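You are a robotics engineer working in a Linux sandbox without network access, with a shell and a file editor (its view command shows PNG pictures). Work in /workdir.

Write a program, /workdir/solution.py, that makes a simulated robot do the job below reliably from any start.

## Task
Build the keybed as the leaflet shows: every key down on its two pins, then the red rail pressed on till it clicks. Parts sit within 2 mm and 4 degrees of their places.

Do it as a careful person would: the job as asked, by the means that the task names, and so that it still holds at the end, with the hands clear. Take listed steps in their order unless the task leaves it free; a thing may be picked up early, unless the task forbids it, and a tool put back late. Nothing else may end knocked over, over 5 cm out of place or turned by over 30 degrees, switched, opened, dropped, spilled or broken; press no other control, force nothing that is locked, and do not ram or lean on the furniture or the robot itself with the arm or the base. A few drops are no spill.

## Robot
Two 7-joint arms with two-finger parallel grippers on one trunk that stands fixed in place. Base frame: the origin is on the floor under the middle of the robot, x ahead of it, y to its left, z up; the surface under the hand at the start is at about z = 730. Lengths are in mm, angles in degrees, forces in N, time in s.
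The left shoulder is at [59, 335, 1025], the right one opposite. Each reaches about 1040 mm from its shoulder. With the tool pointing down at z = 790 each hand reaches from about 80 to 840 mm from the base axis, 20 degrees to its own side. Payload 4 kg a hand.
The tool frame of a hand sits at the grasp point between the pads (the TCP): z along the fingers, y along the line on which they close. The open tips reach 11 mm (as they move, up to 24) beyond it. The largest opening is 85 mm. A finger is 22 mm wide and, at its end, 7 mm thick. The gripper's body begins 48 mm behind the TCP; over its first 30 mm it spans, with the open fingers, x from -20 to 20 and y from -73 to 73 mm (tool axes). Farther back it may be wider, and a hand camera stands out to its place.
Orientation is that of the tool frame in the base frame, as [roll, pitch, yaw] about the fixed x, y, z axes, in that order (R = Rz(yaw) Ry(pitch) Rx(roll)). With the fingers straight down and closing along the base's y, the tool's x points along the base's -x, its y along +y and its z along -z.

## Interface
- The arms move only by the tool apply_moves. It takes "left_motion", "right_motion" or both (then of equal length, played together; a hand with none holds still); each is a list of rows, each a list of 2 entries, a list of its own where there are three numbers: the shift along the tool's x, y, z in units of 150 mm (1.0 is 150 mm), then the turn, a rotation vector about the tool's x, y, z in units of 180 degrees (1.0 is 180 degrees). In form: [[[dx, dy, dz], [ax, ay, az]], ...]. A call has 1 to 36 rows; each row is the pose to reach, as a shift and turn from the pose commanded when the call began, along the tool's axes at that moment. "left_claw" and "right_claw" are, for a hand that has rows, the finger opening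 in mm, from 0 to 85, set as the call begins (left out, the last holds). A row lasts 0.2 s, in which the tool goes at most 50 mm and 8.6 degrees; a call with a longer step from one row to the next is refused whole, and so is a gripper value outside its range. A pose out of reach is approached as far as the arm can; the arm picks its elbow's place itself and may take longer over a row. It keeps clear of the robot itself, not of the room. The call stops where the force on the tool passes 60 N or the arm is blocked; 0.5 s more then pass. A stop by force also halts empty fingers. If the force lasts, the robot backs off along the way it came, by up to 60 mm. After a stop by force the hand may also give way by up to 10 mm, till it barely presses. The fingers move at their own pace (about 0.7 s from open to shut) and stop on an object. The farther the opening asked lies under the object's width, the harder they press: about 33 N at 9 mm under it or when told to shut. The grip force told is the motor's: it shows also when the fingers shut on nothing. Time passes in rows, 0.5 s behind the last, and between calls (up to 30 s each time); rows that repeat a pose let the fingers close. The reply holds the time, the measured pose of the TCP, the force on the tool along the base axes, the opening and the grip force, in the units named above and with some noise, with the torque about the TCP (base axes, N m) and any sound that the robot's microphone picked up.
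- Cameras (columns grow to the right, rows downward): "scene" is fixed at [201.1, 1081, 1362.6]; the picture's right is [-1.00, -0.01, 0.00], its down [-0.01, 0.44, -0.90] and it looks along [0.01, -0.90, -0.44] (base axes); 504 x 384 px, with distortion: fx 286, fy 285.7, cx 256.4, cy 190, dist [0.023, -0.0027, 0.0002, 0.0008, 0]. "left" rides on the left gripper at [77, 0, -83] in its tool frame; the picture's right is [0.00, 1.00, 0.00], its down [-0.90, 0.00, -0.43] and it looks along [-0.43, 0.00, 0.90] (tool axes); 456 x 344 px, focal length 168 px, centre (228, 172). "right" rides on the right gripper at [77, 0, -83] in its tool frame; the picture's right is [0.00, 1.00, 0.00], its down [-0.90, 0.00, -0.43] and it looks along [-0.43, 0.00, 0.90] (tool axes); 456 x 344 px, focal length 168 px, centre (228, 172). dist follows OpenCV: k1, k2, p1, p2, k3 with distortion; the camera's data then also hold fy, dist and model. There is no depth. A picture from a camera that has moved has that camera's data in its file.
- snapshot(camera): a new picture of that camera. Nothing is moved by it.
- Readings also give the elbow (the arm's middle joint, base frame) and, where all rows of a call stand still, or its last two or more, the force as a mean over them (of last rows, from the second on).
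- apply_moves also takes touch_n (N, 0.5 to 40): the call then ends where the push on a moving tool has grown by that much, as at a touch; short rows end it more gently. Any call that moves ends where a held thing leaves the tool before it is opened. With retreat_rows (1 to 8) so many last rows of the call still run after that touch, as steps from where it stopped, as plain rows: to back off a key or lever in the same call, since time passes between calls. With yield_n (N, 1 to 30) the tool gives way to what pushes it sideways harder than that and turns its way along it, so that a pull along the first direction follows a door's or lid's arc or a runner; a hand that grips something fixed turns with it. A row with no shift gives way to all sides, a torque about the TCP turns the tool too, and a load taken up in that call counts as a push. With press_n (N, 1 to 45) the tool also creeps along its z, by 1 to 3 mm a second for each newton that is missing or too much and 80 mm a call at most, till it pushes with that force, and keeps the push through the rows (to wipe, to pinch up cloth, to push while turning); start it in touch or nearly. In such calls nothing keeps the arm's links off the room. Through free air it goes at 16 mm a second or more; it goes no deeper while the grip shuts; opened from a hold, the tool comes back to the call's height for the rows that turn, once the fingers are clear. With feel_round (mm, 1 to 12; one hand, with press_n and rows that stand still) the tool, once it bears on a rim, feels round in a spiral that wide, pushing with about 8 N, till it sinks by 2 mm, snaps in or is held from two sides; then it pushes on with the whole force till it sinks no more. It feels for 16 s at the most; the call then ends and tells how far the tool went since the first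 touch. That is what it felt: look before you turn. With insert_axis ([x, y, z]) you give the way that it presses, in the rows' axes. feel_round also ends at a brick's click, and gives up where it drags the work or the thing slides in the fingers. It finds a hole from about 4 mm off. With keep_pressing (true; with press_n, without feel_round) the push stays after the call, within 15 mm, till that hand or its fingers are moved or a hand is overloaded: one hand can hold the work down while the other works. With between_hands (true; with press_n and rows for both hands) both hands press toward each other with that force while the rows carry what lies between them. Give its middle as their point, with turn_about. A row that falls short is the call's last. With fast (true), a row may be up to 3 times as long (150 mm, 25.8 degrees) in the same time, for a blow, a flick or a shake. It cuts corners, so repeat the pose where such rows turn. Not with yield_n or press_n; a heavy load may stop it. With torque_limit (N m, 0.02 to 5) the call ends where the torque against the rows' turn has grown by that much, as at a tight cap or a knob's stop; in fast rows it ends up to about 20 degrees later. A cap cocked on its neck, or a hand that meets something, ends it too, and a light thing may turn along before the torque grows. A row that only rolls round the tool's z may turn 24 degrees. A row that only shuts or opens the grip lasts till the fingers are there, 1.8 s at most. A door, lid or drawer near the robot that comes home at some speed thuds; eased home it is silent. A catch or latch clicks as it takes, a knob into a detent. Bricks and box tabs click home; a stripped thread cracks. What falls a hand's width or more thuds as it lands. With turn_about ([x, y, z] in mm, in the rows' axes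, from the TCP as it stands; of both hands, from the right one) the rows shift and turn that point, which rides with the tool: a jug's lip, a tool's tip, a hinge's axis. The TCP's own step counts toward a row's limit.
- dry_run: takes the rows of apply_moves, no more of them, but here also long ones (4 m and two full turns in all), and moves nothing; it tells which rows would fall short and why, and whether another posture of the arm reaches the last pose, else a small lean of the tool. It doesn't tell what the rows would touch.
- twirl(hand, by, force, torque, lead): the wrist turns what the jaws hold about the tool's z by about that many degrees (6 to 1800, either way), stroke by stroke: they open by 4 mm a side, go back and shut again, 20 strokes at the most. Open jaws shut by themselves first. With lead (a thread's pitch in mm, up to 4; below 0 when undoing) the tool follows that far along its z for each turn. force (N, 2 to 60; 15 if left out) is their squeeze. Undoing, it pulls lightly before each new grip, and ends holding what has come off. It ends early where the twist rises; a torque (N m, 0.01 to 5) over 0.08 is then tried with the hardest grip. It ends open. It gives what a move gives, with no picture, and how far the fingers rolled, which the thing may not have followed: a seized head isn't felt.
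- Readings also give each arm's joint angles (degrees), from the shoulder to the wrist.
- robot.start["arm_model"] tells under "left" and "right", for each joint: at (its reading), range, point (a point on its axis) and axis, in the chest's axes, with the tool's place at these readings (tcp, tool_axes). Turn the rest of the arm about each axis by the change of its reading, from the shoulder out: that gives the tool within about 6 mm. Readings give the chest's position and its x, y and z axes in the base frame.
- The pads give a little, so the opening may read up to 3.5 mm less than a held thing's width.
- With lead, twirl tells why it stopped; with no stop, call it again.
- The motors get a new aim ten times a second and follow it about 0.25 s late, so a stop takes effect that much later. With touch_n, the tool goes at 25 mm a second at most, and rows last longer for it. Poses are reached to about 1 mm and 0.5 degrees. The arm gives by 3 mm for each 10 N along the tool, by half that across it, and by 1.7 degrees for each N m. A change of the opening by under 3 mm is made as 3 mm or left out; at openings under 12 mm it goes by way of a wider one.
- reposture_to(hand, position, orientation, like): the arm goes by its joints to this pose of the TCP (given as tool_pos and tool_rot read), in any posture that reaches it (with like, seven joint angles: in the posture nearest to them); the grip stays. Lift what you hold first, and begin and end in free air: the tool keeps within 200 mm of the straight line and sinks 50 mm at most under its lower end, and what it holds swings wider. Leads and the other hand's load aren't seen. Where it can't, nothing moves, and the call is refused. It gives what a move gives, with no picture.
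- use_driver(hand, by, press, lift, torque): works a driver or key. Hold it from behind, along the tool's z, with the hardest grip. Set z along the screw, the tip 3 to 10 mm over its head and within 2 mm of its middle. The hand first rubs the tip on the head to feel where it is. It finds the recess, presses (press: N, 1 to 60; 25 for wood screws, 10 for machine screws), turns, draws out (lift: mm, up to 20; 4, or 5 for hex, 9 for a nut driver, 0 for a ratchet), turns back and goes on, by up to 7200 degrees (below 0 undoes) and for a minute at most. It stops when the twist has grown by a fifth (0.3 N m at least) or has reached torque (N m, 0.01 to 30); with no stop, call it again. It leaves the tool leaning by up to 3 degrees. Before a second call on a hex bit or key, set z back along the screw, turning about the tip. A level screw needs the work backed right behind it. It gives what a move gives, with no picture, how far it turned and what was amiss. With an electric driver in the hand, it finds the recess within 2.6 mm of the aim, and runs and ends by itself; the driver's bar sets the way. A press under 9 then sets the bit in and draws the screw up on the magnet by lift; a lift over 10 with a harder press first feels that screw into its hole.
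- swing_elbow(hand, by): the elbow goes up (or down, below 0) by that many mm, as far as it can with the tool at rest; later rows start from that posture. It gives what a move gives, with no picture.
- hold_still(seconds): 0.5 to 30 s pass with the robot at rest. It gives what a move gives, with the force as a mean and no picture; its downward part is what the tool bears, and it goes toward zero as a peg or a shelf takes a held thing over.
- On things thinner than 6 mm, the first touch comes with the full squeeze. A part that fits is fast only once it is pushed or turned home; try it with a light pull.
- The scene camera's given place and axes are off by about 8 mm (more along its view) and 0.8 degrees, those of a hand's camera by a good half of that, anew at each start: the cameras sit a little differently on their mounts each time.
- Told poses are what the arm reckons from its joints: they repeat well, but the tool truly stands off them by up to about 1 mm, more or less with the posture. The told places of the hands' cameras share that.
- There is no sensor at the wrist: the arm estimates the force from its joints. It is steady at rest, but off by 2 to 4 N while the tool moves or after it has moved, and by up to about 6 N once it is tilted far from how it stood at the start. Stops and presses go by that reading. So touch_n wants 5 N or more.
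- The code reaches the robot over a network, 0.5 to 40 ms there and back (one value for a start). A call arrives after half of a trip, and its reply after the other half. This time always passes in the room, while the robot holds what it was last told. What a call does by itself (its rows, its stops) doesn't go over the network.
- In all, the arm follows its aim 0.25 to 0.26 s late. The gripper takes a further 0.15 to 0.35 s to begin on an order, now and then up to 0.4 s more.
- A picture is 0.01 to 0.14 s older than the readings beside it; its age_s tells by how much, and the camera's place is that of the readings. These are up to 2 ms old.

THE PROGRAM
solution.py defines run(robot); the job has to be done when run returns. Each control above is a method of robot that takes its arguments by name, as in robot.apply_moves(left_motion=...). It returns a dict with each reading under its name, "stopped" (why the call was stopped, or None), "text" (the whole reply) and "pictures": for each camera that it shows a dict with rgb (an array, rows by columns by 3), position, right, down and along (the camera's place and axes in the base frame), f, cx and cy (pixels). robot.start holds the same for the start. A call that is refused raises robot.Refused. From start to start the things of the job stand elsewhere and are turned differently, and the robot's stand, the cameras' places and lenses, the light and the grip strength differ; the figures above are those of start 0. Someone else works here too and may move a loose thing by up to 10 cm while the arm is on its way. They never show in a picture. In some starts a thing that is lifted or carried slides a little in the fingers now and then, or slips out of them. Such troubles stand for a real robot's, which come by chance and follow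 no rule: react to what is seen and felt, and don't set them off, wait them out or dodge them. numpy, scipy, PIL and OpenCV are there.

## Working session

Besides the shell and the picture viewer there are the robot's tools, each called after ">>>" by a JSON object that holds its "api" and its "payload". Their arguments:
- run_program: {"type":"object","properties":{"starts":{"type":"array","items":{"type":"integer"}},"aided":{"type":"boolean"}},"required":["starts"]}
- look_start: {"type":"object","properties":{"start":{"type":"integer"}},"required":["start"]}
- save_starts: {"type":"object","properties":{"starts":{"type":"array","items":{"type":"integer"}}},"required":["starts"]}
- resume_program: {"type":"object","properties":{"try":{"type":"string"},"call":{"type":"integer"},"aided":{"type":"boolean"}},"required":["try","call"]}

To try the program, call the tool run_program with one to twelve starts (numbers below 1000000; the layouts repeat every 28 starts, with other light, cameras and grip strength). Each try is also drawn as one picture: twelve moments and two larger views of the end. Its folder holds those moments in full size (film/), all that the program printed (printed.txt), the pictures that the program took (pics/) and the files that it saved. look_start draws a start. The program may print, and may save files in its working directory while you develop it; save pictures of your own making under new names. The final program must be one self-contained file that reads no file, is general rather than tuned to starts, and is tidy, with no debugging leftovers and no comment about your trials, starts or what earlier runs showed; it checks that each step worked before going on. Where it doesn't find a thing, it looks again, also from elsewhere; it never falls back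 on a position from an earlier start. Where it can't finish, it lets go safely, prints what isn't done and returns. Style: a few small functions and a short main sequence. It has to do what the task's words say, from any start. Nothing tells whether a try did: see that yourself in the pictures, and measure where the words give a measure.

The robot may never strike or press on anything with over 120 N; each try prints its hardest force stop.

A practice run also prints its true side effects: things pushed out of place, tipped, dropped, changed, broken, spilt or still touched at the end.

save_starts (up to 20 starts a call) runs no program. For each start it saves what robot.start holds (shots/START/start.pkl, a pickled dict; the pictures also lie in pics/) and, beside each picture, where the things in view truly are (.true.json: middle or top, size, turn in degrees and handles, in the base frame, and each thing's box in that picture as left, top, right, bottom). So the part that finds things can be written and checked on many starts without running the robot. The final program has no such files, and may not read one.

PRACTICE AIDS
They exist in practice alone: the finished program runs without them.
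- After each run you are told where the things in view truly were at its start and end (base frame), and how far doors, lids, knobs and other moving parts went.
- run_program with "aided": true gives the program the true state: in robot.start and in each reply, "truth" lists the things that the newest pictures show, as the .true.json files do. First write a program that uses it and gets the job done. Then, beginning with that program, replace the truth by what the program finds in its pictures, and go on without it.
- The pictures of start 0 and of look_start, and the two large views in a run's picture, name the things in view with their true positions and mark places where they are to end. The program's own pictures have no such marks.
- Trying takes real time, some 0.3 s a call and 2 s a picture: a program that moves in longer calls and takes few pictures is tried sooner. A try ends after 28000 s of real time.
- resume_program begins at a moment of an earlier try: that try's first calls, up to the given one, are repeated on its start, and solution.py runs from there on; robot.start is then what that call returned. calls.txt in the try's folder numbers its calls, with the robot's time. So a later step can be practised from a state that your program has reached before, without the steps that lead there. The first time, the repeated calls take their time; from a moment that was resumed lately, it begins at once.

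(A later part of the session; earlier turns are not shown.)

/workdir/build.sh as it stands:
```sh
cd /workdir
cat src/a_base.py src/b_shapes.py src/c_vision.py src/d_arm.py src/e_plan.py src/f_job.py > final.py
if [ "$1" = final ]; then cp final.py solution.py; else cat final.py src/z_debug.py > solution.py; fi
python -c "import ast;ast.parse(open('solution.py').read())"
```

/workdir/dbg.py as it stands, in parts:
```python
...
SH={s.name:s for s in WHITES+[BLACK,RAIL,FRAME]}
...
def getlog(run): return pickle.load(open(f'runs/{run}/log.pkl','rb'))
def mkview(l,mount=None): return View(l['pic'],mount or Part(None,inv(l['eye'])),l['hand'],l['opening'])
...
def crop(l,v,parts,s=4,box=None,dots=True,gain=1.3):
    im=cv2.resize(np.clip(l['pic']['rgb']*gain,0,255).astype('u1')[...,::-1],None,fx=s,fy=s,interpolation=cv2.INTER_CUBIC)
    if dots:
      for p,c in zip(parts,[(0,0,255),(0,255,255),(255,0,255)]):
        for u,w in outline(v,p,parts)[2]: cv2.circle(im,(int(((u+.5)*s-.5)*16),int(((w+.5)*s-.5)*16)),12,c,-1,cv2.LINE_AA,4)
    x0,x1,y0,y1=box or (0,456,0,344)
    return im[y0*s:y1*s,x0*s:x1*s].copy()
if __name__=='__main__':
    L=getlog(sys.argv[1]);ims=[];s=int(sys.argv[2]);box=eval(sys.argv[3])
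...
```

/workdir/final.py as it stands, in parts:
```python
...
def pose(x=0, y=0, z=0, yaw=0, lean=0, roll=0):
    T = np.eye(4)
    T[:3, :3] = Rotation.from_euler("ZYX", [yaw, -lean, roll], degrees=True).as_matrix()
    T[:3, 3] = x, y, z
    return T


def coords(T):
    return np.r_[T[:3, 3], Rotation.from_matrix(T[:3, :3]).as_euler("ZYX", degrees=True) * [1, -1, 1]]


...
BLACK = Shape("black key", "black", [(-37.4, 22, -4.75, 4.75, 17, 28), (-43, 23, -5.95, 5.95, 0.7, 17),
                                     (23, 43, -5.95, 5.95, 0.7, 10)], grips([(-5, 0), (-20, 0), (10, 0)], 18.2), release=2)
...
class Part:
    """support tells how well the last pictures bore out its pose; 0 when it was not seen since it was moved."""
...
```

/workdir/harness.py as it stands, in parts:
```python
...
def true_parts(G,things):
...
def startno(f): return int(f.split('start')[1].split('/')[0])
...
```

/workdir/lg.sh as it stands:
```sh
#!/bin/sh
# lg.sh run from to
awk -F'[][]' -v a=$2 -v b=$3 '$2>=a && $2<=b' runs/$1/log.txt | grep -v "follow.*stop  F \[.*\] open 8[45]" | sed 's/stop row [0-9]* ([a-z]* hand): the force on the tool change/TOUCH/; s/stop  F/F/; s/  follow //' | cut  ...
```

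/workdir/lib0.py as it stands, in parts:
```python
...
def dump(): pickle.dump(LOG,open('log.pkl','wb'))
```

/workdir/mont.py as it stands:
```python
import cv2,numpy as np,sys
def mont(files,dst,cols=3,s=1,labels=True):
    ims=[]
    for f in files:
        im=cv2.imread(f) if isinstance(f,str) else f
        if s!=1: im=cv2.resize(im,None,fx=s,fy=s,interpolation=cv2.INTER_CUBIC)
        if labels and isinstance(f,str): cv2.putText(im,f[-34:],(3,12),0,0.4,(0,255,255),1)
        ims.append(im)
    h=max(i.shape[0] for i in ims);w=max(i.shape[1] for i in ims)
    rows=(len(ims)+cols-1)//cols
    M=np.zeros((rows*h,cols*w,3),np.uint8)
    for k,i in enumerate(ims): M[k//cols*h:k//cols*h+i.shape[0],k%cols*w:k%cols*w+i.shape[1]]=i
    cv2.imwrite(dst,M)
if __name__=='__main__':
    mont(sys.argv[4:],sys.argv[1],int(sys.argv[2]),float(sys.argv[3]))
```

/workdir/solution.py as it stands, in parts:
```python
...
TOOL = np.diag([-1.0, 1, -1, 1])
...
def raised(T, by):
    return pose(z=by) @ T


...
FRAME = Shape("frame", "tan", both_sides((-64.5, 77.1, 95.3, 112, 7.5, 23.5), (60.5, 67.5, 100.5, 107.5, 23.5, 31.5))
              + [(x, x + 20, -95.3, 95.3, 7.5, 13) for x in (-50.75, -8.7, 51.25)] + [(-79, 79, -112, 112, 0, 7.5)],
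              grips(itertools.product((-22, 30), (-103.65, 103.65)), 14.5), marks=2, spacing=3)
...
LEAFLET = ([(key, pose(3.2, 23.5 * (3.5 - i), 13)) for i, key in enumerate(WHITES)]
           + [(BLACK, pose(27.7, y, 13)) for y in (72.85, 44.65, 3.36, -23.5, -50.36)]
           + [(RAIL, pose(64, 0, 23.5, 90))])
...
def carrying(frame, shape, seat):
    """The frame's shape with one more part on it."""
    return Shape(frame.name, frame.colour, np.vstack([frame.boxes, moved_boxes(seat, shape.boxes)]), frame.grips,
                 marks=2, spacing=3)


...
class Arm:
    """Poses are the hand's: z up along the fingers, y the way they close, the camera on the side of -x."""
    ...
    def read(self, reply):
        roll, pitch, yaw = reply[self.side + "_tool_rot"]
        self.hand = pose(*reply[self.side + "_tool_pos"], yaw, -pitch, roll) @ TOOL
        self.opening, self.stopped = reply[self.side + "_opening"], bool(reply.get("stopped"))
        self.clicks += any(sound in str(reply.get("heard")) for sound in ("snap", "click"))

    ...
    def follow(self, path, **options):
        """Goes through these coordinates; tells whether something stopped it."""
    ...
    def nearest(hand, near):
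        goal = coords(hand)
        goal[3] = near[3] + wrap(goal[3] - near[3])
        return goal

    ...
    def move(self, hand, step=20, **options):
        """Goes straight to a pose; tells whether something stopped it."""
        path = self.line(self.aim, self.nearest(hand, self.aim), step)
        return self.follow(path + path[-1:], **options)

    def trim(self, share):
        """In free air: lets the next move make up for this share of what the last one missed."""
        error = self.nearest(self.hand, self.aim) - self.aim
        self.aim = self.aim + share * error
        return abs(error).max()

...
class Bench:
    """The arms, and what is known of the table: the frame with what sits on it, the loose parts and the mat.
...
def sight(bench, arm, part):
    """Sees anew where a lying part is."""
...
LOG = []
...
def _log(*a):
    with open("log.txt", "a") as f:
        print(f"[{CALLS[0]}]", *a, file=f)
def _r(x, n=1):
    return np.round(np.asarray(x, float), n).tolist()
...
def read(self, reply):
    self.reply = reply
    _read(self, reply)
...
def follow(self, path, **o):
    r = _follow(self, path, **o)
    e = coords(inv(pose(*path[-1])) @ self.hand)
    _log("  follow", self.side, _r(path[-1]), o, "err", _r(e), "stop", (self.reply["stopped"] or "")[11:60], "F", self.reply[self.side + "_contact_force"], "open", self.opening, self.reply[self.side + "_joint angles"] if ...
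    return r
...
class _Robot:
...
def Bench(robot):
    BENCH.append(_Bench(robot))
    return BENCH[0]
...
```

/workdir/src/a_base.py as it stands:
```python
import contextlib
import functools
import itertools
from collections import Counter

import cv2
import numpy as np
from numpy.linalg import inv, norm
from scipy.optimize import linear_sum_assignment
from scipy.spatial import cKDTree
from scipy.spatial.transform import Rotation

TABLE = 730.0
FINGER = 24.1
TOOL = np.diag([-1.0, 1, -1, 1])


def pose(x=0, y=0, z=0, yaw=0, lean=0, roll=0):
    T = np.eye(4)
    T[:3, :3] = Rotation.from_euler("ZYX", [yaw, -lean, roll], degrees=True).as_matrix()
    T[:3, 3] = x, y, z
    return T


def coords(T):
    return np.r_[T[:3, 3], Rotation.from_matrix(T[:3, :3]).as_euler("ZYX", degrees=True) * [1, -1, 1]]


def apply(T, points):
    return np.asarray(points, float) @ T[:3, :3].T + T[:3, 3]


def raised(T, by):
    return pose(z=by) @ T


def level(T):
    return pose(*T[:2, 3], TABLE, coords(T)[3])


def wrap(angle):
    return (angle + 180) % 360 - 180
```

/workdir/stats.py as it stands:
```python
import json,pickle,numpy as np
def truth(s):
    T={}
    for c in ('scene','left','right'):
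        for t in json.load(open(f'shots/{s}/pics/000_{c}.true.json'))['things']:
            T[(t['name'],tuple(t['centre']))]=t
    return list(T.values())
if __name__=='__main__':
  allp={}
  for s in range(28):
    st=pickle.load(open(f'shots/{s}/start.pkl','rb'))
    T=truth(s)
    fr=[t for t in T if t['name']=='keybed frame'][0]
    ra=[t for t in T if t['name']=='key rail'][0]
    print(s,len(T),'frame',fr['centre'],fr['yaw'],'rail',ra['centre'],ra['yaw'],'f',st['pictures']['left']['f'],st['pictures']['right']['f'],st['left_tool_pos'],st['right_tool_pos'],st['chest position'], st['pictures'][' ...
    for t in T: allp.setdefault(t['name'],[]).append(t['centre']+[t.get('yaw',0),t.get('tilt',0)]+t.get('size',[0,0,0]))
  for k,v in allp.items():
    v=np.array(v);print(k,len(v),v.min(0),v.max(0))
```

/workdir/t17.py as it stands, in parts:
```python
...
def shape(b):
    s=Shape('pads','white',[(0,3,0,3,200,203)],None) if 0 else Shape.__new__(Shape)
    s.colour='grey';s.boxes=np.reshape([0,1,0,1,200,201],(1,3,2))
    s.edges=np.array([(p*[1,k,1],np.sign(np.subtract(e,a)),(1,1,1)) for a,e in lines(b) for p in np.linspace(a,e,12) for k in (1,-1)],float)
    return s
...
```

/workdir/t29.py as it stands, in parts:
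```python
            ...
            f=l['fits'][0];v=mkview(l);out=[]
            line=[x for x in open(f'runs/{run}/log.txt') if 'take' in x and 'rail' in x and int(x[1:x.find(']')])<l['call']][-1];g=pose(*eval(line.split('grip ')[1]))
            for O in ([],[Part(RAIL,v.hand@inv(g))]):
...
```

```bash
cd /workdir && cat t28.py; cat harness.py | head -40; ls runs | tr '\n' ' '; ls shots | tr '\n' ' '
```

```text
import re,glob,sys,numpy as np,collections
S=collections.defaultdict(list)
for r in sys.argv[1:]:
  for f in sorted(glob.glob(f'runs/{r}_*/log.txt')):
    cur=None
    for l in open(f):
        m=re.match(r'\[\d+\] install (.*)',l)
        if m: cur=m.group(1)
        m=re.match(r'\[(\d+)\]   refine view (\d+) (.*) moved (\[.*\]) at (\[.*\]) support (\S+)',l)
        if m:
            nm=m.group(3);mv=eval(m.group(4));s=float(m.group(6));k=('frame/'+('rail' if cur=='rail' else 'black' if cur=='black key' else 'white')) if nm=='frame' else nm if nm in('rail','black key') else 'white'
            S[k].append((s,*mv))
            if (nm=='frame' and np.hypot(*mv[:2])>1.8) or s<0.3: print(f.split('/')[1],m.group(1),'view',m.group(2),k,mv[:2],mv[3],s)
for k,v in S.items():
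    v=np.array(v);print(k,len(v),np.percentile(v[:,0],[0,2,10,50]).round(2),np.percentile(abs(v[:,[1,2,4]]),[50,95],axis=0).round(1).tolist())
import pickle,sys,time,glob,numpy as np,cv2
from stats import truth
from mont import mont
def load(*names):
    G={}
    exec(compile(''.join(open(f'src/{n}.py').read() for n in names),'core','exec'),G)
    return G
NM={'low c':'C3','high c':'C4'}
def true_parts(G,things):
    out=[]
    for t in things:
        n=t['name'];yaw=t.get('yaw',0)+90
        if n=='keybed frame': sh=G['FRAME']
        elif n=='key rail': sh=G['RAIL'];yaw-=90
        elif n=='black piano key': sh=G['BLACK']
        elif n.endswith('piano key'): k=n[:-10];k=NM.get(k,k.upper());sh=[w for w in G['WHITES'] if w.name==k+' key'][0]
        else: continue
        out.append(G['Part'](sh,G['pose'](*t['centre'][:2],730,yaw)))
    return out
def views_of(G,f,sel=None):
    L=pickle.load(open(f,'rb'));arms={};V=[]
    for l in (L if sel is None else L[sel]):
        if l['side'] not in arms:
            a=G['Arm'].__new__(G['Arm']);a.eye=l['eye'];a.side=l['side'];a.sign=1 if a.side=='left' else -1;arms[l['side']]=a
        a=arms[l['side']];a.hand=l['hand'];a.opening=l['opening'];V.append(G['View'](a,l['pic']))
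    return V,arms
def drawv(G,v,parts,others=(),s=2,mask=True):
    im=v.image.copy()
    if mask: im[...,2]+=40*(1-v.free)
    im=cv2.resize(np.clip(im*1.3,0,255).astype('u1')[...,::-1],None,fx=s,fy=s,interpolation=cv2.INTER_CUBIC)
    for p in parts:
        for u,w in G['outline'](v,p,others)[2]: cv2.circle(im,(int(((u+.5)*s-.5)*16),int(((w+.5)*s-.5)*16)),8,(0,255,255),-1,cv2.LINE_AA,4)
    return im
SURV=sorted(glob.glob('runs/009_*/log.pkl')+glob.glob('runs/010_*/log.pkl'))
def startno(f): return int(f.split('start')[1].split('/')[0])
def calibrated(G,f):
    V,arms=views_of(G,f);P=true_parts(G,truth(startno(f)%28));eyes,poses=pickle.load(open(f.replace('log','cal'),'rb'))
    for s,a in arms.items(): a.eye=eyes[s]
    for p,t in zip(P,poses): p.pose=t
    return V,arms,P
003_start2 004_start0 005_start0 006_start25 007_start25 008_start0 009_start28 010_start29 010_start30 010_start33 010_start37 010_start38 010_start39 010_start42 010_start44 010_start46 010_start49 010_start52 010_start55 011_start0 012_start1 012_start10 012_start14 012_start19 012_start2 012_start21 012_start27 012_start3 012_start5 012_start7 013_start14 013_start16 013_start18 013_start19 013_start22 013_start5 013_start7 013_start9 014_start10 014_start12 014_start17 014_start25 014_start26 014_start4 015_start0 015_start12 015_start3 015_start7 016_start65 016_start72 016_start74 016_start75 016_start77 016_start78 016_start80 016_start83 017_start10 017_start24 017_start4 018_start108 018_start57 018_start58 018_start61 018_start62 018_start63 018_start64 018_start69 0 1 10 11 12 13 14 15 16 17 18 19 2 20 21 22 23 24 25 26 27 3 4 5 6 7 8 9 
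```

```bash
cd /workdir && cat > t34.py <<'EOF'
from dbg import *
rows=[]
for f in sorted(glob.glob('runs/01[68]_*/log.pkl')+glob.glob('runs/01[2-5]_*/log.pkl')):
    run=f.split('/')[1];n=startno(f)
    try: L=getlog(run)
    except Exception as e: continue
    P=[p for p in true_parts(G,truth(n%28)) if p.shape is BLACK]
    for i,l in enumerate(L):
        for ft in l.get('fits',[])[-1:]:
            if ft['name']!='black key' or not P: continue
            t=min(P,key=lambda p:norm((p.pose-ft['pose'])[:2,3]))
            e=coords(inv(t.pose)@ft['pose']);b=coords(inv(t.pose)@ft['before'])
            if norm(b[:2])>6 or abs(b[3])>6: continue
            g=coords(inv(t.pose)@l['hand'])
            rows.append((n,i,b[0],e[0],b[1],e[1],ft['support'],abs(round(g[3])),round(g[4]),g[0]))
R=np.array(rows);np.set_printoptions(precision=2,suppress=True,linewidth=200)
print(len(R))
for yaw in (0,180):
  for lo,hi in ((-31,-17),(-17,-7),(-7,7),(7,17),(17,31)):
    s=R[(abs(R[:,7]-yaw)<30)&(R[:,8]>lo)&(R[:,8]<=hi)]
    if len(s): print(yaw,lo,hi,len(s),'survey x mean/sd',s[:,2].mean().round(2),s[:,2].std().round(2),'hover',s[:,3].mean().round(2),s[:,3].std().round(2),'max',abs(s[:,3]).max().round(1),'y',s[:,4].std().round(2),s[:,5].std().round(2),'sup',s[:,6].mean().round(2))
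print(R[abs(R[:,3])>1.3])
EOF
python t34.py
```

```text
182
0 -31 -17 5 survey x mean/sd -0.12 0.22 hover 0.09 0.17 max 0.3 y 0.09 0.41 sup 0.55
0 -17 -7 7 survey x mean/sd 0.03 0.7 hover 0.48 0.91 max 1.8 y 0.39 0.37 sup 0.47
0 -7 7 56 survey x mean/sd 0.12 0.47 hover 0.24 0.64 max 1.5 y 0.43 0.92 sup 0.56
0 7 17 31 survey x mean/sd 0.09 0.61 hover 0.21 0.6 max 2.6 y 0.43 0.6 sup 0.57
0 17 31 23 survey x mean/sd 0.1 0.37 hover 0.13 0.48 max 1.0 y 0.48 0.52 sup 0.6
180 -31 -17 8 survey x mean/sd 0.1 0.36 hover 0.05 0.93 max 1.4 y 0.65 0.97 sup 0.47
180 -17 -7 25 survey x mean/sd -0.28 0.71 hover -0.25 1.0 max 4.4 y 0.58 0.7 sup 0.46
180 -7 7 25 survey x mean/sd 0.16 0.53 hover -0.17 0.46 max 1.2 y 0.53 0.52 sup 0.56
180 7 17 2 survey x mean/sd 0.16 0.36 hover 0.07 0.6 max 0.7 y 0.23 0.06 sup 0.65
[[ 14.    61.    -0.62   1.76   0.33   0.83   0.35   0.   -10.    13.51]
 [ 19.    63.     0.34   1.44  -0.3   -0.6    0.52   0.    -5.    11.31]
 [  7.    79.     2.52   2.58   1.23   1.92   0.49   1.    10.   -21.63]
 [ 10.    43.    -2.64  -4.36  -0.38  -0.03   0.46 180.   -10.   -12.85]
 [ 12.    68.     0.84   1.35  -0.07  -0.2    0.52   0.    10.   -23.53]
 [ 17.    64.    -0.07   1.48  -0.02   0.02   0.59   0.    -5.    11.15]
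 [ 25.   150.     1.5    1.81   0.45   0.23   0.51   0.   -10.     1.12]
 [  4.    51.    -0.17  -1.45   0.01  -0.08   0.57   0.     0.    -6.14]
 [  0.    89.     0.42   1.43  -0.55  -0.35   0.53   0.    -5.    12.01]
 [ 75.    42.     0.91   1.35  -0.83  -0.13   0.57   1.    -5.    -1.79]
 [ 78.    82.    -0.11  -1.41   0.22   0.62   0.5  179.   -10.    -8.96]
 [ 63.    66.     0.18   1.41  -0.73  -1.74   0.38 180.   -20.   -27.42]]
```

```bash
cd /workdir && cat > t35.py <<'EOF'
from dbg import *
import re
def held_views(run):
    """(view index, shape, grip) for each look with a held part"""
    L=getlog(run);out=[];cur=None;pp=None
    for l in open(f'runs/{run}/log.txt'):
        m=re.match(r'\[(\d+)\] take (\w+) (.*) at (\[.*\]) grip (\[.*\])',l)
        if m: cur=[m.group(3),pose(*eval(m.group(5))),None];continue
        m=re.match(r'\[(\d+)\]   refine view (\d+) frame',l)
        if m and cur and cur[0]!='frame' and (not out or out[-1][0]!=int(m.group(2))): out.append([int(m.group(2)),SH[cur[0]],cur[1],None])
        m=re.match(r'\[(\d+)\] set_on (\[.*\])',l)
        if m and out: out[-1][3]=eval(m.group(2))
    return L,out
if __name__=='__main__':
    ims=[]
    for run,ns in (('018_start57',[44,51,]),('018_start69',[58,63,85]),('018_start62',[47,46,45])):
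        L,H=held_views(run)
        for n,sh,g,res in H:
            if n in ns:
                l=L[n];v=mkview(l);p=Part(sh,l['hand']@inv(g))
                im=crop(l,v,[p],3,(150,310,60,290));cv2.putText(im,f'{run[-2:]} {n} {res and res[2]}',(4,16),0,.6,(0,255,0),2);ims.append(im)
    mont(ims,'v/a.png',4)
EOF
python t35.py
```

```text
(no output)
```

View /workdir/v/a.png

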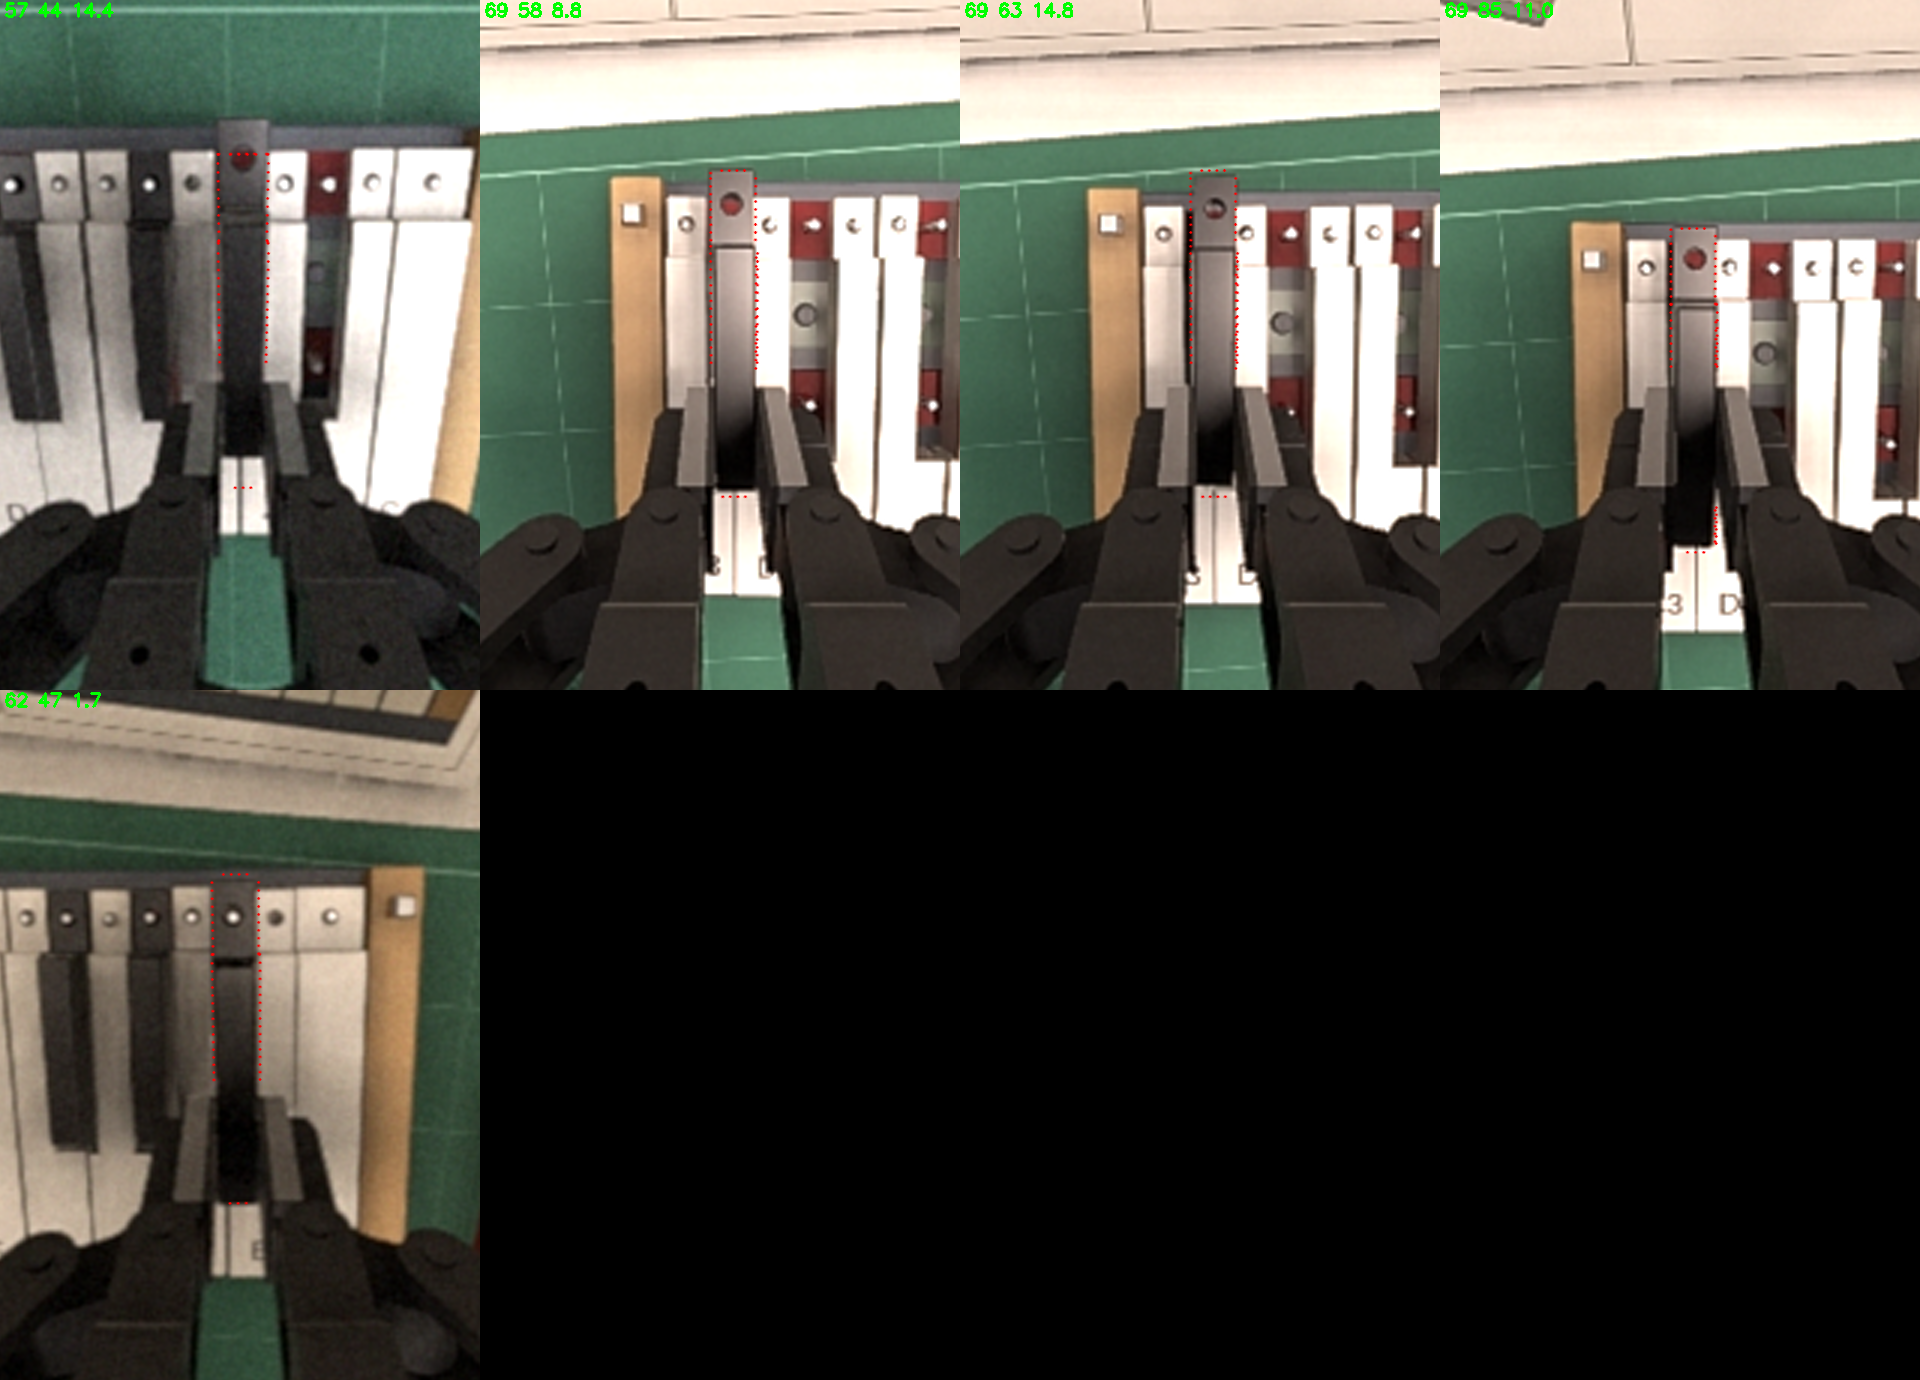

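```bash
cd /workdir && ./lg.sh 018_start69 277 306 | grep "touch_n': 8"; grep -n "^29[89]\|^300\|^ *29[89]\|^ *300" runs/018_start69/calls.txt | cut -c1-300 | head; sed -n '1,3p' runs/018_start69/calls.txt | cut -c1-200
```

```text
[278] left [712.9, -15.4, 813.4, 176.2, -20.0, 0.0] {'touch_n': 8} err [0.2, -0.4, -0.8, 0.3, 0.0, 0.1] F [1.1, -1.2, 1.5] open 11.2 
[279] left [712.9, -15.4, 808.4, 176.2, -20.0, 0.0] {'touch_n': 8} err [-0.4, -0.1, 0.1, -0.1, 0.0, 0.2] F [1.3, -0.9, 1.7] open 10.8 
[283] left [712.6, -15.1, 813.4, 176.2, -20.0, 0.0] {'touch_n': 8} err [-0.3, -0.4, 0.1, 0.2, 0.0, -0.4] F [2.5, -0.4, 1.9] open 10.4 
[284] left [712.6, -15.1, 808.4, 176.2, -20.0, 0.0] {'touch_n': 8} err [0.1, 0.2, -0.1, -0.3, 0.0, -0.1] F [1.5, -0.6, 0.6] open 10.4 
[288] left [711.6, -14.9, 813.4, 176.2, -20.0, -0.0] {'touch_n': 8} err [0.5, 0.1, -0.3, -0.1, 0.0, 0.3] F [1.5, -1.2, 0.9] open 10.4 
[289] left [711.6, -14.9, 808.4, 176.2, -20.0, -0.0] {'touch_n': 8} err [0.2, -0.3, -0.6, 0.4, -0.0, 0.2] F [0.2, -1.3, 0.3] open 10.4 
[293] left [714.1, -15.4, 813.4, 176.2, -20.0, 0.0] {'touch_n': 8} err [0.4, 0.2, -0.1, -0.2, 0.0, -0.1] F [0.5, -1.2, 0.7] open 10.4 
[294] left [714.1, -15.4, 808.4, 176.2, -20.0, 0.0] {'touch_n': 8} err [-0.5, 0.1, -0.2, -0.2, 0.0, -0.1] F [0.2, -1.2, -0.3] open 10.4 
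[298] left [712.7, -16.0, 813.4, 176.2, -20.0, -0.0] {'touch_n': 8} err [0.6, 0.2, -0.2, 0.2, -0.0, -0.3] F [1.6, 0.2, -0.1] open 10.4 
[299] left [712.7, -16.0, 808.4, 176.2, -20.0, -0.0] {'touch_n': 8} err [-1.1, 0.2, 1.5, -0.0, -0.0, 0.4] F [-0.1, 0.4, 2.2] open 10.4 
[303] left [713.0, -14.2, 813.4, 176.2, -20.0, -0.0] {'touch_n': 8} err [-3.1, -0.2, -1.9, 0.1, -0.7, 0.6] F [-1.4, -0.1, -0.9] open 10.8 [34.5, 58.8, 8.0, 57.9, 2.9, 44.9, -29.4]
[304] left [713.0, -14.2, 808.4, 176.2, -20.0, -0.0] {'touch_n': 8} err [-0.5, -0.7, -0.7, -0.1, -0.1, 0.2] F [-0.7, 0.2, -0.7] open 10.8 
298:298 581.2 s apply_moves
299:299 582.5 s apply_moves
300:300 584.6 s apply_moves
1 2.7 s reposture_to
2 5.0 s reposture_to
3 6.2 s apply_moves
```

```bash
cd /workdir && cat > t36.py <<'EOF'
import re,glob,sys,numpy as np,collections
S=collections.defaultdict(list)
for f in sorted(glob.glob('runs/01[2-9]_*/log.txt')+glob.glob('runs/02*/log.txt')):
    cur=None;g=None
    for l in open(f):
        m=re.match(r'\[\d+\] install (.*)',l)
        if m: cur=m.group(1)
        m=re.match(r'\[(\d+)\] take (\w+) (.*) at (\[.*\]) grip (\[.*\])',l)
        if m: g=eval(m.group(5))
        m=re.match(r'\[(\d+)\] set_on (\[.*\]) (\w+)',l)
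        if m:
            r=eval(m.group(2));k=cur if cur in('rail','black key') else 'white'
            S[k].append((f.split('/')[1],int(m.group(1)),r,g,m.group(3)))
        m=re.match(r'\[(\d+)\] press (\d+) N height (\S+)',l)
        if m and cur=='rail': S['rail'][-1]+=(f'P{m.group(2)}:{m.group(3)}',)
for k in('white','black key'):
    z=np.array([s[2][2] for s in S[k]]);print(k,len(z),np.histogram(z,np.arange(0,24,1))[0])
for s in S['rail']: print(s[0],s[1],s[2][:3],s[2][4],'grip',s[3][0],s[3][3],s[3][4],*s[4:])
EOF
python t36.py
```

```text
white 303 [  0   0   0   0   0  15 219  54   3   0   1   6   4   0   0   1   0   0
   0   0   0   0   0]
black key 176 [ 0 47 62  5  0  7 22  9  3  0  1  1  3  5  7  0  2  1  0  0  0  1  0]
012_start1 378 [0.2, 0.5, 6.7] 0.7 grip -75.0 0.0 -0.0 True
012_start10 331 [0.1, 0.3, 6.4] -0.1 grip 24.0 0.0 -0.0 True
012_start2 412 [-0.3, 0.2, 9.8] -0.4 grip 28.2 180.0 10.0 True
012_start2 418 [1.8, -1.3, 10.7] -0.0 grip 28.2 180.0 10.0 True
012_start2 424 [-0.9, 0.8, 10.0] -0.0 grip 28.2 180.0 10.0 True
012_start2 430 [0.0, 0.0, 10.4] 0.2 grip 28.2 180.0 10.0 True
012_start2 493 [0.1, 0.9, 7.6] 0.2 grip -66.8 180.0 20.0 True
012_start27 481 [-0.0, 1.0, 9.3] 0.1 grip -75.0 180.0 -0.0 True
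012_start27 487 [2.3, -0.3, 11.0] 0.1 grip -75.0 180.0 -0.0 True
012_start27 493 [-0.9, 0.5, 7.1] 0.7 grip -75.0 180.0 -0.0 True
012_start3 339 [0.9, 0.9, 8.2] 0.4 grip -87.0 0.0 30.0 True
012_start5 642 [0.1, 0.6, 7.3] 0.6 grip -81.2 0.0 15.0 True
012_start7 434 [-0.5, -0.3, 10.0] 0.1 grip 36.0 0.0 -30.0 True
012_start7 440 [0.3, 0.7, 6.2] -0.3 grip 36.0 0.0 -30.0 True
013_start14 447 [-1.4, 0.2, 7.8] -0.6 grip 26.1 180.0 5.0 True P32:0.0 P32:-0.1 P32:-0.1
013_start16 347 [-0.6, 0.5, 6.2] -0.1 grip 26.1 180.0 5.0 True P32:0.1 P32:-0.1 P32:0.2
013_start18 388 [-0.1, 0.5, 6.9] 0.0 grip 36.0 0.0 -30.0 True P32:1.0 P32:0.1 P32:-0.1
013_start19 428 [0.1, -0.6, 8.9] -0.1 grip 36.0 0.0 -30.0 True
013_start19 433 [0.4, -0.3, 7.9] 0.0 grip 36.0 0.0 -30.0 True P32:0.1 P32:0.2 P32:-0.4
013_start22 357 [0.4, 0.4, 6.9] 0.6 grip -75.0 0.0 -0.0 True P32:-0.2 P32:-0.1 P32:-0.1
013_start5 539 [0.3, -0.0, 6.8] 0.6 grip -81.2 0.0 15.0 True P32:0.3 P32:0.1 P32:0.1
013_start7 464 [0.3, -0.3, 8.9] -0.0 grip 36.0 0.0 -30.0 True
013_start7 469 [-0.1, -0.3, 7.3] -0.1 grip 36.0 0.0 -30.0 True P32:0.9 P32:0.3 P32:0.4
016_start65 471 [0.5, 0.4, 6.9] 0.3 grip -77.1 0.0 5.0 True P33:4.7 P40:0.4 P40:0.1
016_start72 352 [0.2, -0.2, 10.4] 0.1 grip 26.1 180.0 5.0 True
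016_start72 357 [-0.6, -0.2, 6.4] -0.1 grip 26.1 180.0 5.0 True P33:0.1
016_start74 397 [-0.1, 0.6, 9.0] 0.2 grip 36.0 0.0 -30.0 True
016_start74 402 [0.5, 0.5, 8.8] -0.0 grip 36.0 0.0 -30.0 True
016_start74 407 [-1.1, -0.4, 10.6] -0.1 grip 36.0 0.0 -30.0 True
016_start74 412 [0.5, 0.2, 6.5] -0.3 grip 36.0 0.0 -30.0 False P33:2.6 P40:-0.2
016_start75 369 [-0.3, -0.2, 8.8] -0.1 grip 36.0 0.0 -30.0 True
016_start75 374 [-0.2, -0.6, 8.1] -0.1 grip 36.0 0.0 -30.0 True P33:-0.1
016_start77 349 [-0.8, 0.3, 10.2] 0.1 grip 36.0 0.0 -30.0 True
016_start77 354 [-0.7, 0.9, 7.3] -0.2 grip 36.0 0.0 -30.0 True P33:1.6 P40:-0.2
016_start78 842 [0.7, 0.2, 7.9] -0.0 grip 13.8 0.0 25.0 True P33:0.0
016_start83 789 [0.7, 0.8, 10.9] 0.1 grip -75.0 180.0 -0.0 True
016_start83 794 [0.5, -0.3, 6.6] 0.4 grip -75.0 180.0 -0.0 False P33:-0.6
018_start108 559 [-0.2, 0.6, 8.3] -0.1 grip 34.2 180.0 25.0 True P33:3.6 P40:0.3 P40:0.1
018_start57 469 [0.0, 0.2, 7.0] 0.2 grip -75.0 180.0 -0.0 True P33:0.4
018_start58 399 [-0.5, 0.3, 6.3] 0.0 grip 28.2 180.0 10.0 True P33:0.2
018_start61 377 [0.5, 0.0, 7.1] 0.5 grip -81.2 0.0 15.0 True P33:4.4 P40:-0.2
018_start62 403 [0.7, -0.7, 7.9] 0.8 grip -75.0 180.0 -0.0 False P33:4.8 P40:8.8 P40:1.1 P45:1.9
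018_start62 777 [0.2, -0.2, 7.3] -0.2 grip 24.0 0.0 -0.0 True P33:-0.0
018_start63 425 [0.3, -0.1, 9.6] -0.5 grip 36.0 0.0 -30.0 True
018_start63 430 [0.6, 0.0, 8.2] -0.2 grip 36.0 0.0 -30.0 True P33:-0.3
018_start64 445 [0.3, 0.3, 7.1] 0.6 grip -81.2 180.0 -15.0 True P33:-0.1
018_start69 514 [0.2, -0.0, 5.0] 0.2 grip -87.0 180.0 -30.0 False P33:-0.1
```

```bash
cd /workdir && cat > mkres.py <<'EOF'
"""mkres.py run call expfile : builds solution.py that resumes with the rail in hand"""
from dbg import *
import re
run,call,exp=sys.argv[1],int(sys.argv[2]),sys.argv[3]
L=getlog(run);past=[l for l in L if l['call']<=call]
st=[l['after'] for l in past if 'after' in l][-1]
fr=[f for l in past for f in l['fits'] if f['name']=='frame'][-1]
for l in open(f'runs/{run}/log.txt'):
    m=re.match(r'\[(\d+)\] take (\w+) (.*) at (\[.*\]) grip (\[.*\])',l)
    if m and int(m.group(1))<=call: side,name,grip=m.group(2),m.group(3),eval(m.group(5))
    m=re.match(r'\[(\d+)\]   follow (\w+) (\[.*?\])',l)
    if m and int(m.group(1))<=call: aim=eval(m.group(3))
S=dict(mounts={k:v.tolist() for k,v in st['mounts'].items()},mat=st['mat'].tolist(),wall=float(st['wall']),frame=fr['pose'].tolist(),nb=len(fr['boxes']),side=side,name=name,grip=grip,aim=aim)
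print(side,name,grip,aim)
tail=f'''
STATE={S!r}
def restore(robot):
    b=Bench(robot);S=STATE
    for a in b.arms:
        a.mount.pose=np.array(S["mounts"][a.side]);a.parked=a.side!=S["side"]
    b.mat=np.array(S["mat"],"f4");b.wall=S["wall"];b.frame=Part(FRAME,np.array(S["frame"]));b.frame.support=0.5
    for sh,seat in LEAFLET:
        if len(b.frame.shape.boxes)>=S["nb"]: break
        b.frame.shape=carrying(b.frame.shape,sh,seat);b.missing.remove(sh)
    arm=b.arms[S["side"]=="right"];arm.aim=arm.nearest(arm.hand,np.array(S["aim"]))
    grip=pose(*S["grip"]);part=Part(sh,arm.hand@inv(grip));b.loose=[part];arm.load=part,grip
    return b,arm,part,grip,seat
_look=Arm.look
def _init_arm(self,robot,side):
    self.robot, self.side, self.sign = robot, side, 1 if side == "left" else -1
    self.shoulder, self.rest = np.array([59, 335 * self.sign, 1025]), pose(330, 480 * self.sign, 980, 90 * self.sign)
    self.load, self.parked, self.clicks = None, False, 0
    self.read(robot.start);self.mount,self.aim=Part(None,pose()),coords(self.hand)
Arm.__init__=_init_arm
{open(exp).read()}
def _run(robot):
    experiment(*restore(robot))
def run(robot):
    try: _run(_Robot(robot))
    except Exception: print(traceback.format_exc()[-600:])
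    pickle.dump(LOG, open("log.pkl", "wb"))
'''
os.system('sh build.sh');open('solution.py','a').write(tail)
EOF
mkdir -p exp; cat > exp/e1.py <<'EOF'
def experiment(bench,arm,part,grip,seat):
    def where(): return _r(coords(inv(bench.frame.pose@seat)@arm.hand@inv(grip)))
    for sh in [(0,0,0),(1,0,0),(2,0,0),(-1,0,0),(-2,0,0),(0,1,0),(0,2,0),(0,-1,0),(0,-2,0),(0,0,.6),(0,0,-.6),(0,0,0)]:
        sight(bench,arm,bench.frame)
        hand=bench.frame.pose@seat@pose(sh[0],sh[1],0,sh[2])@grip
        for h in (26,21):
            arm.move(raised(hand,h),step=2,touch_n=8);arm.trim(.7)
        arm.move(raised(hand,2),step=1.5,touch_n=6)
        a=where()
        axis=(pose(*arm.aim)@TOOL)[2,:3]*-1
        before=arm.hand
        arm.follow([arm.aim]*3,press_n=8,feel_round=3,insert_axis=axis.tolist())
        b=where()
        _log("EXP",sh,a,b,arm.reply[arm.side+"_contact_force"],arm.reply["stopped"],[l for l in arm.reply["text"].split("\n") if not re.match(r"(left_|right_|chest|time_s)",l)])
        arm.aim=arm.nearest(arm.hand,arm.aim)
        back=raised(pose(*arm.aim),30);arm.move(back,step=5);arm.trim(1)
        arm.move(raised(hand,35),step=5)
import re
EOF
./lg.sh 018_start63 418 426 | cut -c1-120; python mkres.py 018_start63 422 exp/e1.py
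```

```text
[418] left [595.4, -243.7, 764.4, 120.2, -30.0, -0.0] {'touch_n': 8} err [0.2, 0.0, -0.5, -0.3, -0.2, -0.3] F [-2.1, -2.
[419] left [595.4, -243.7, 764.4, 120.2, -30.0, -0.0] {'left_claw': 0.0} err [0.0, 0.1, -0.3, 0.1, -0.2, -0.5] F [-1.9, 
[421] left [745.2, -5.5, 822.6, 97.0, -30.2, 0.0] {} err [0.2, 1.0, 0.4, 0.1, 0.1, -0.3] F [-0.5, 0.6, 2.1] open 23.9 
[422]   refine view 71 frame moved [0.3, 0.3, -0.0, -0.3, -0.0, 0.0] at [686.4, -48.6, 730.0, 6.8, -0.0, 0.0] support 0.
[422]   refine view 71 frame moved [0.3, 0.3, -0.0, -0.3, -0.0, 0.0] at [686.4, -48.6, 730.0, 6.8, -0.0, 0.0] support 0.
[423] left [745.7, -5.4, 813.6, 96.8, -30.2, 0.0] {'touch_n': 8} err [-0.5, 0.1, 0.2, -0.1, 0.1, -0.2] F [-2.3, 1.4, 2.6
[424] left [745.7, -5.4, 808.6, 96.8, -30.2, 0.0] {'touch_n': 8} err [0.2, -0.1, -0.2, 0.1, -0.1, 0.1] F [-0.6, 1.3, 2.0
[425] left [745.7, -5.4, 789.6, 96.8, -30.2, 0.0] {'touch_n': 6} err [-3.1, -0.2, 6.6, 0.1, -0.5, 0.1] TOUCHd F [-0.3, -
[425] set_on [0.3, -0.1, 9.6, 0.0, -0.5, 0.2] True
[426] left [745.7, -5.4, 822.6, 96.8, -30.2, 0.0] {} err [0.1, -0.5, 0.3, 0.0, -0.1, 0.2] F [0.0, -1.3, 1.8] open 23.9 
left rail [36.0, 0.0, 34.4, 0.0, -30.0, 0.0] [745.2, -5.5, 822.6, 97.0, -30.2, 0.0]
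```

>>> {"api": "resume_program", "payload": {"try": "018_start63", "call": 422}}

```text
start 63: the program ran to its end; ended at 1095 s after 84 calls; force stops 0; side effects: keybed rail is still touched; picture: runs/019_start63/film.png
truly, at the start (base frame, mm): keybed frame middle [687.0, -48.0, 747.0], turned -83.0 degrees; low c piano key middle [499.0, -58.0, 738.0], turned 88.0 degrees; black piano key middle [446.0, 278.0, 744.0], turned 23.0 degrees; d piano key middle [588.0, 125.0, 738.0], turned -101.0 degrees; black piano key middle [467.0, -306.0, 744.0], turned 113.0 degrees; e piano key middle [639.0, -292.0, 738.0], turned 107.0 degrees; f piano key middle [511.0, -156.0, 738.0], turned 90.0 degrees; black piano key middle [780.0, 145.0, 744.0], turned -160.0 degrees; g piano key middle [589.0, -214.0, 738.0], turned 77.0 degrees; black piano key middle [456.0, 164.0, 744.0], turned 97.0 degrees; a piano key middle [546.0, 249.0, 738.0], turned 168.0 degrees; black piano key middle [700.0, 238.0, 744.0], turned -98.0 degrees; b piano key middle [510.0, -114.0, 738.0], turned -91.0 degrees; high c piano key middle [742.0, 292.0, 738.0], turned 95.0 degrees; key rail middle [762.0, -349.0, 739.0], turned 103.0 degrees; brown mailer left inner wall middle [545.0, -401.0, 731.0], turned to -0.0 degrees (shut 90.0, open 0.0)
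truly, at the end (base frame, mm): keybed frame middle [681.0, -46.0, 747.0], turned -80.0 degrees; low c piano key middle [670.0, 35.0, 751.0], turned -80.0 degrees; black piano key middle [696.0, 30.0, 757.0], turned -80.0 degrees; d piano key middle [674.0, 12.0, 751.0], turned -80.0 degrees; black piano key middle [700.0, 2.0, 757.0], turned -80.0 degrees; e piano key middle [678.0, -11.0, 751.0], turned -80.0 degrees; f piano key middle [681.0, -34.0, 751.0], turned -80.0 degrees; black piano key middle [712.0, -65.0, 757.0], turned -80.0 degrees; g piano key middle [686.0, -57.0, 751.0], turned -80.0 degrees; black piano key middle [707.0, -38.0, 757.0], turned -80.0 degrees; a piano key middle [689.0, -80.0, 751.0], turned -80.0 degrees; black piano key middle [716.0, -91.0, 757.0], turned -80.0 degrees; b piano key middle [693.0, -103.0, 751.0], turned -80.0 degrees; high c piano key middle [697.0, -126.0, 751.0], turned -81.0 degrees; key rail middle [744.0, -35.0, 799.0], turned -80.0 degrees; keybed leaflet middle [954.0, -10.0, 863.0], turned -85.0 degrees
truly, parts that move: brown mailer left inner wall turns from 90 (shut) to 0 (open) degrees: -0 at the start, -0 to -0 on the way, -0 at the end; brown mailer left front ear turns from 90 (shut) to 0 (open) degrees: -0 at the start, -0 to -0 on the way, -0 at the end; brown mailer left lid wing turns from 90 (shut) to 0 (open) degrees: 0 at the start, 0 to 0 on the way, 0 at the end
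```

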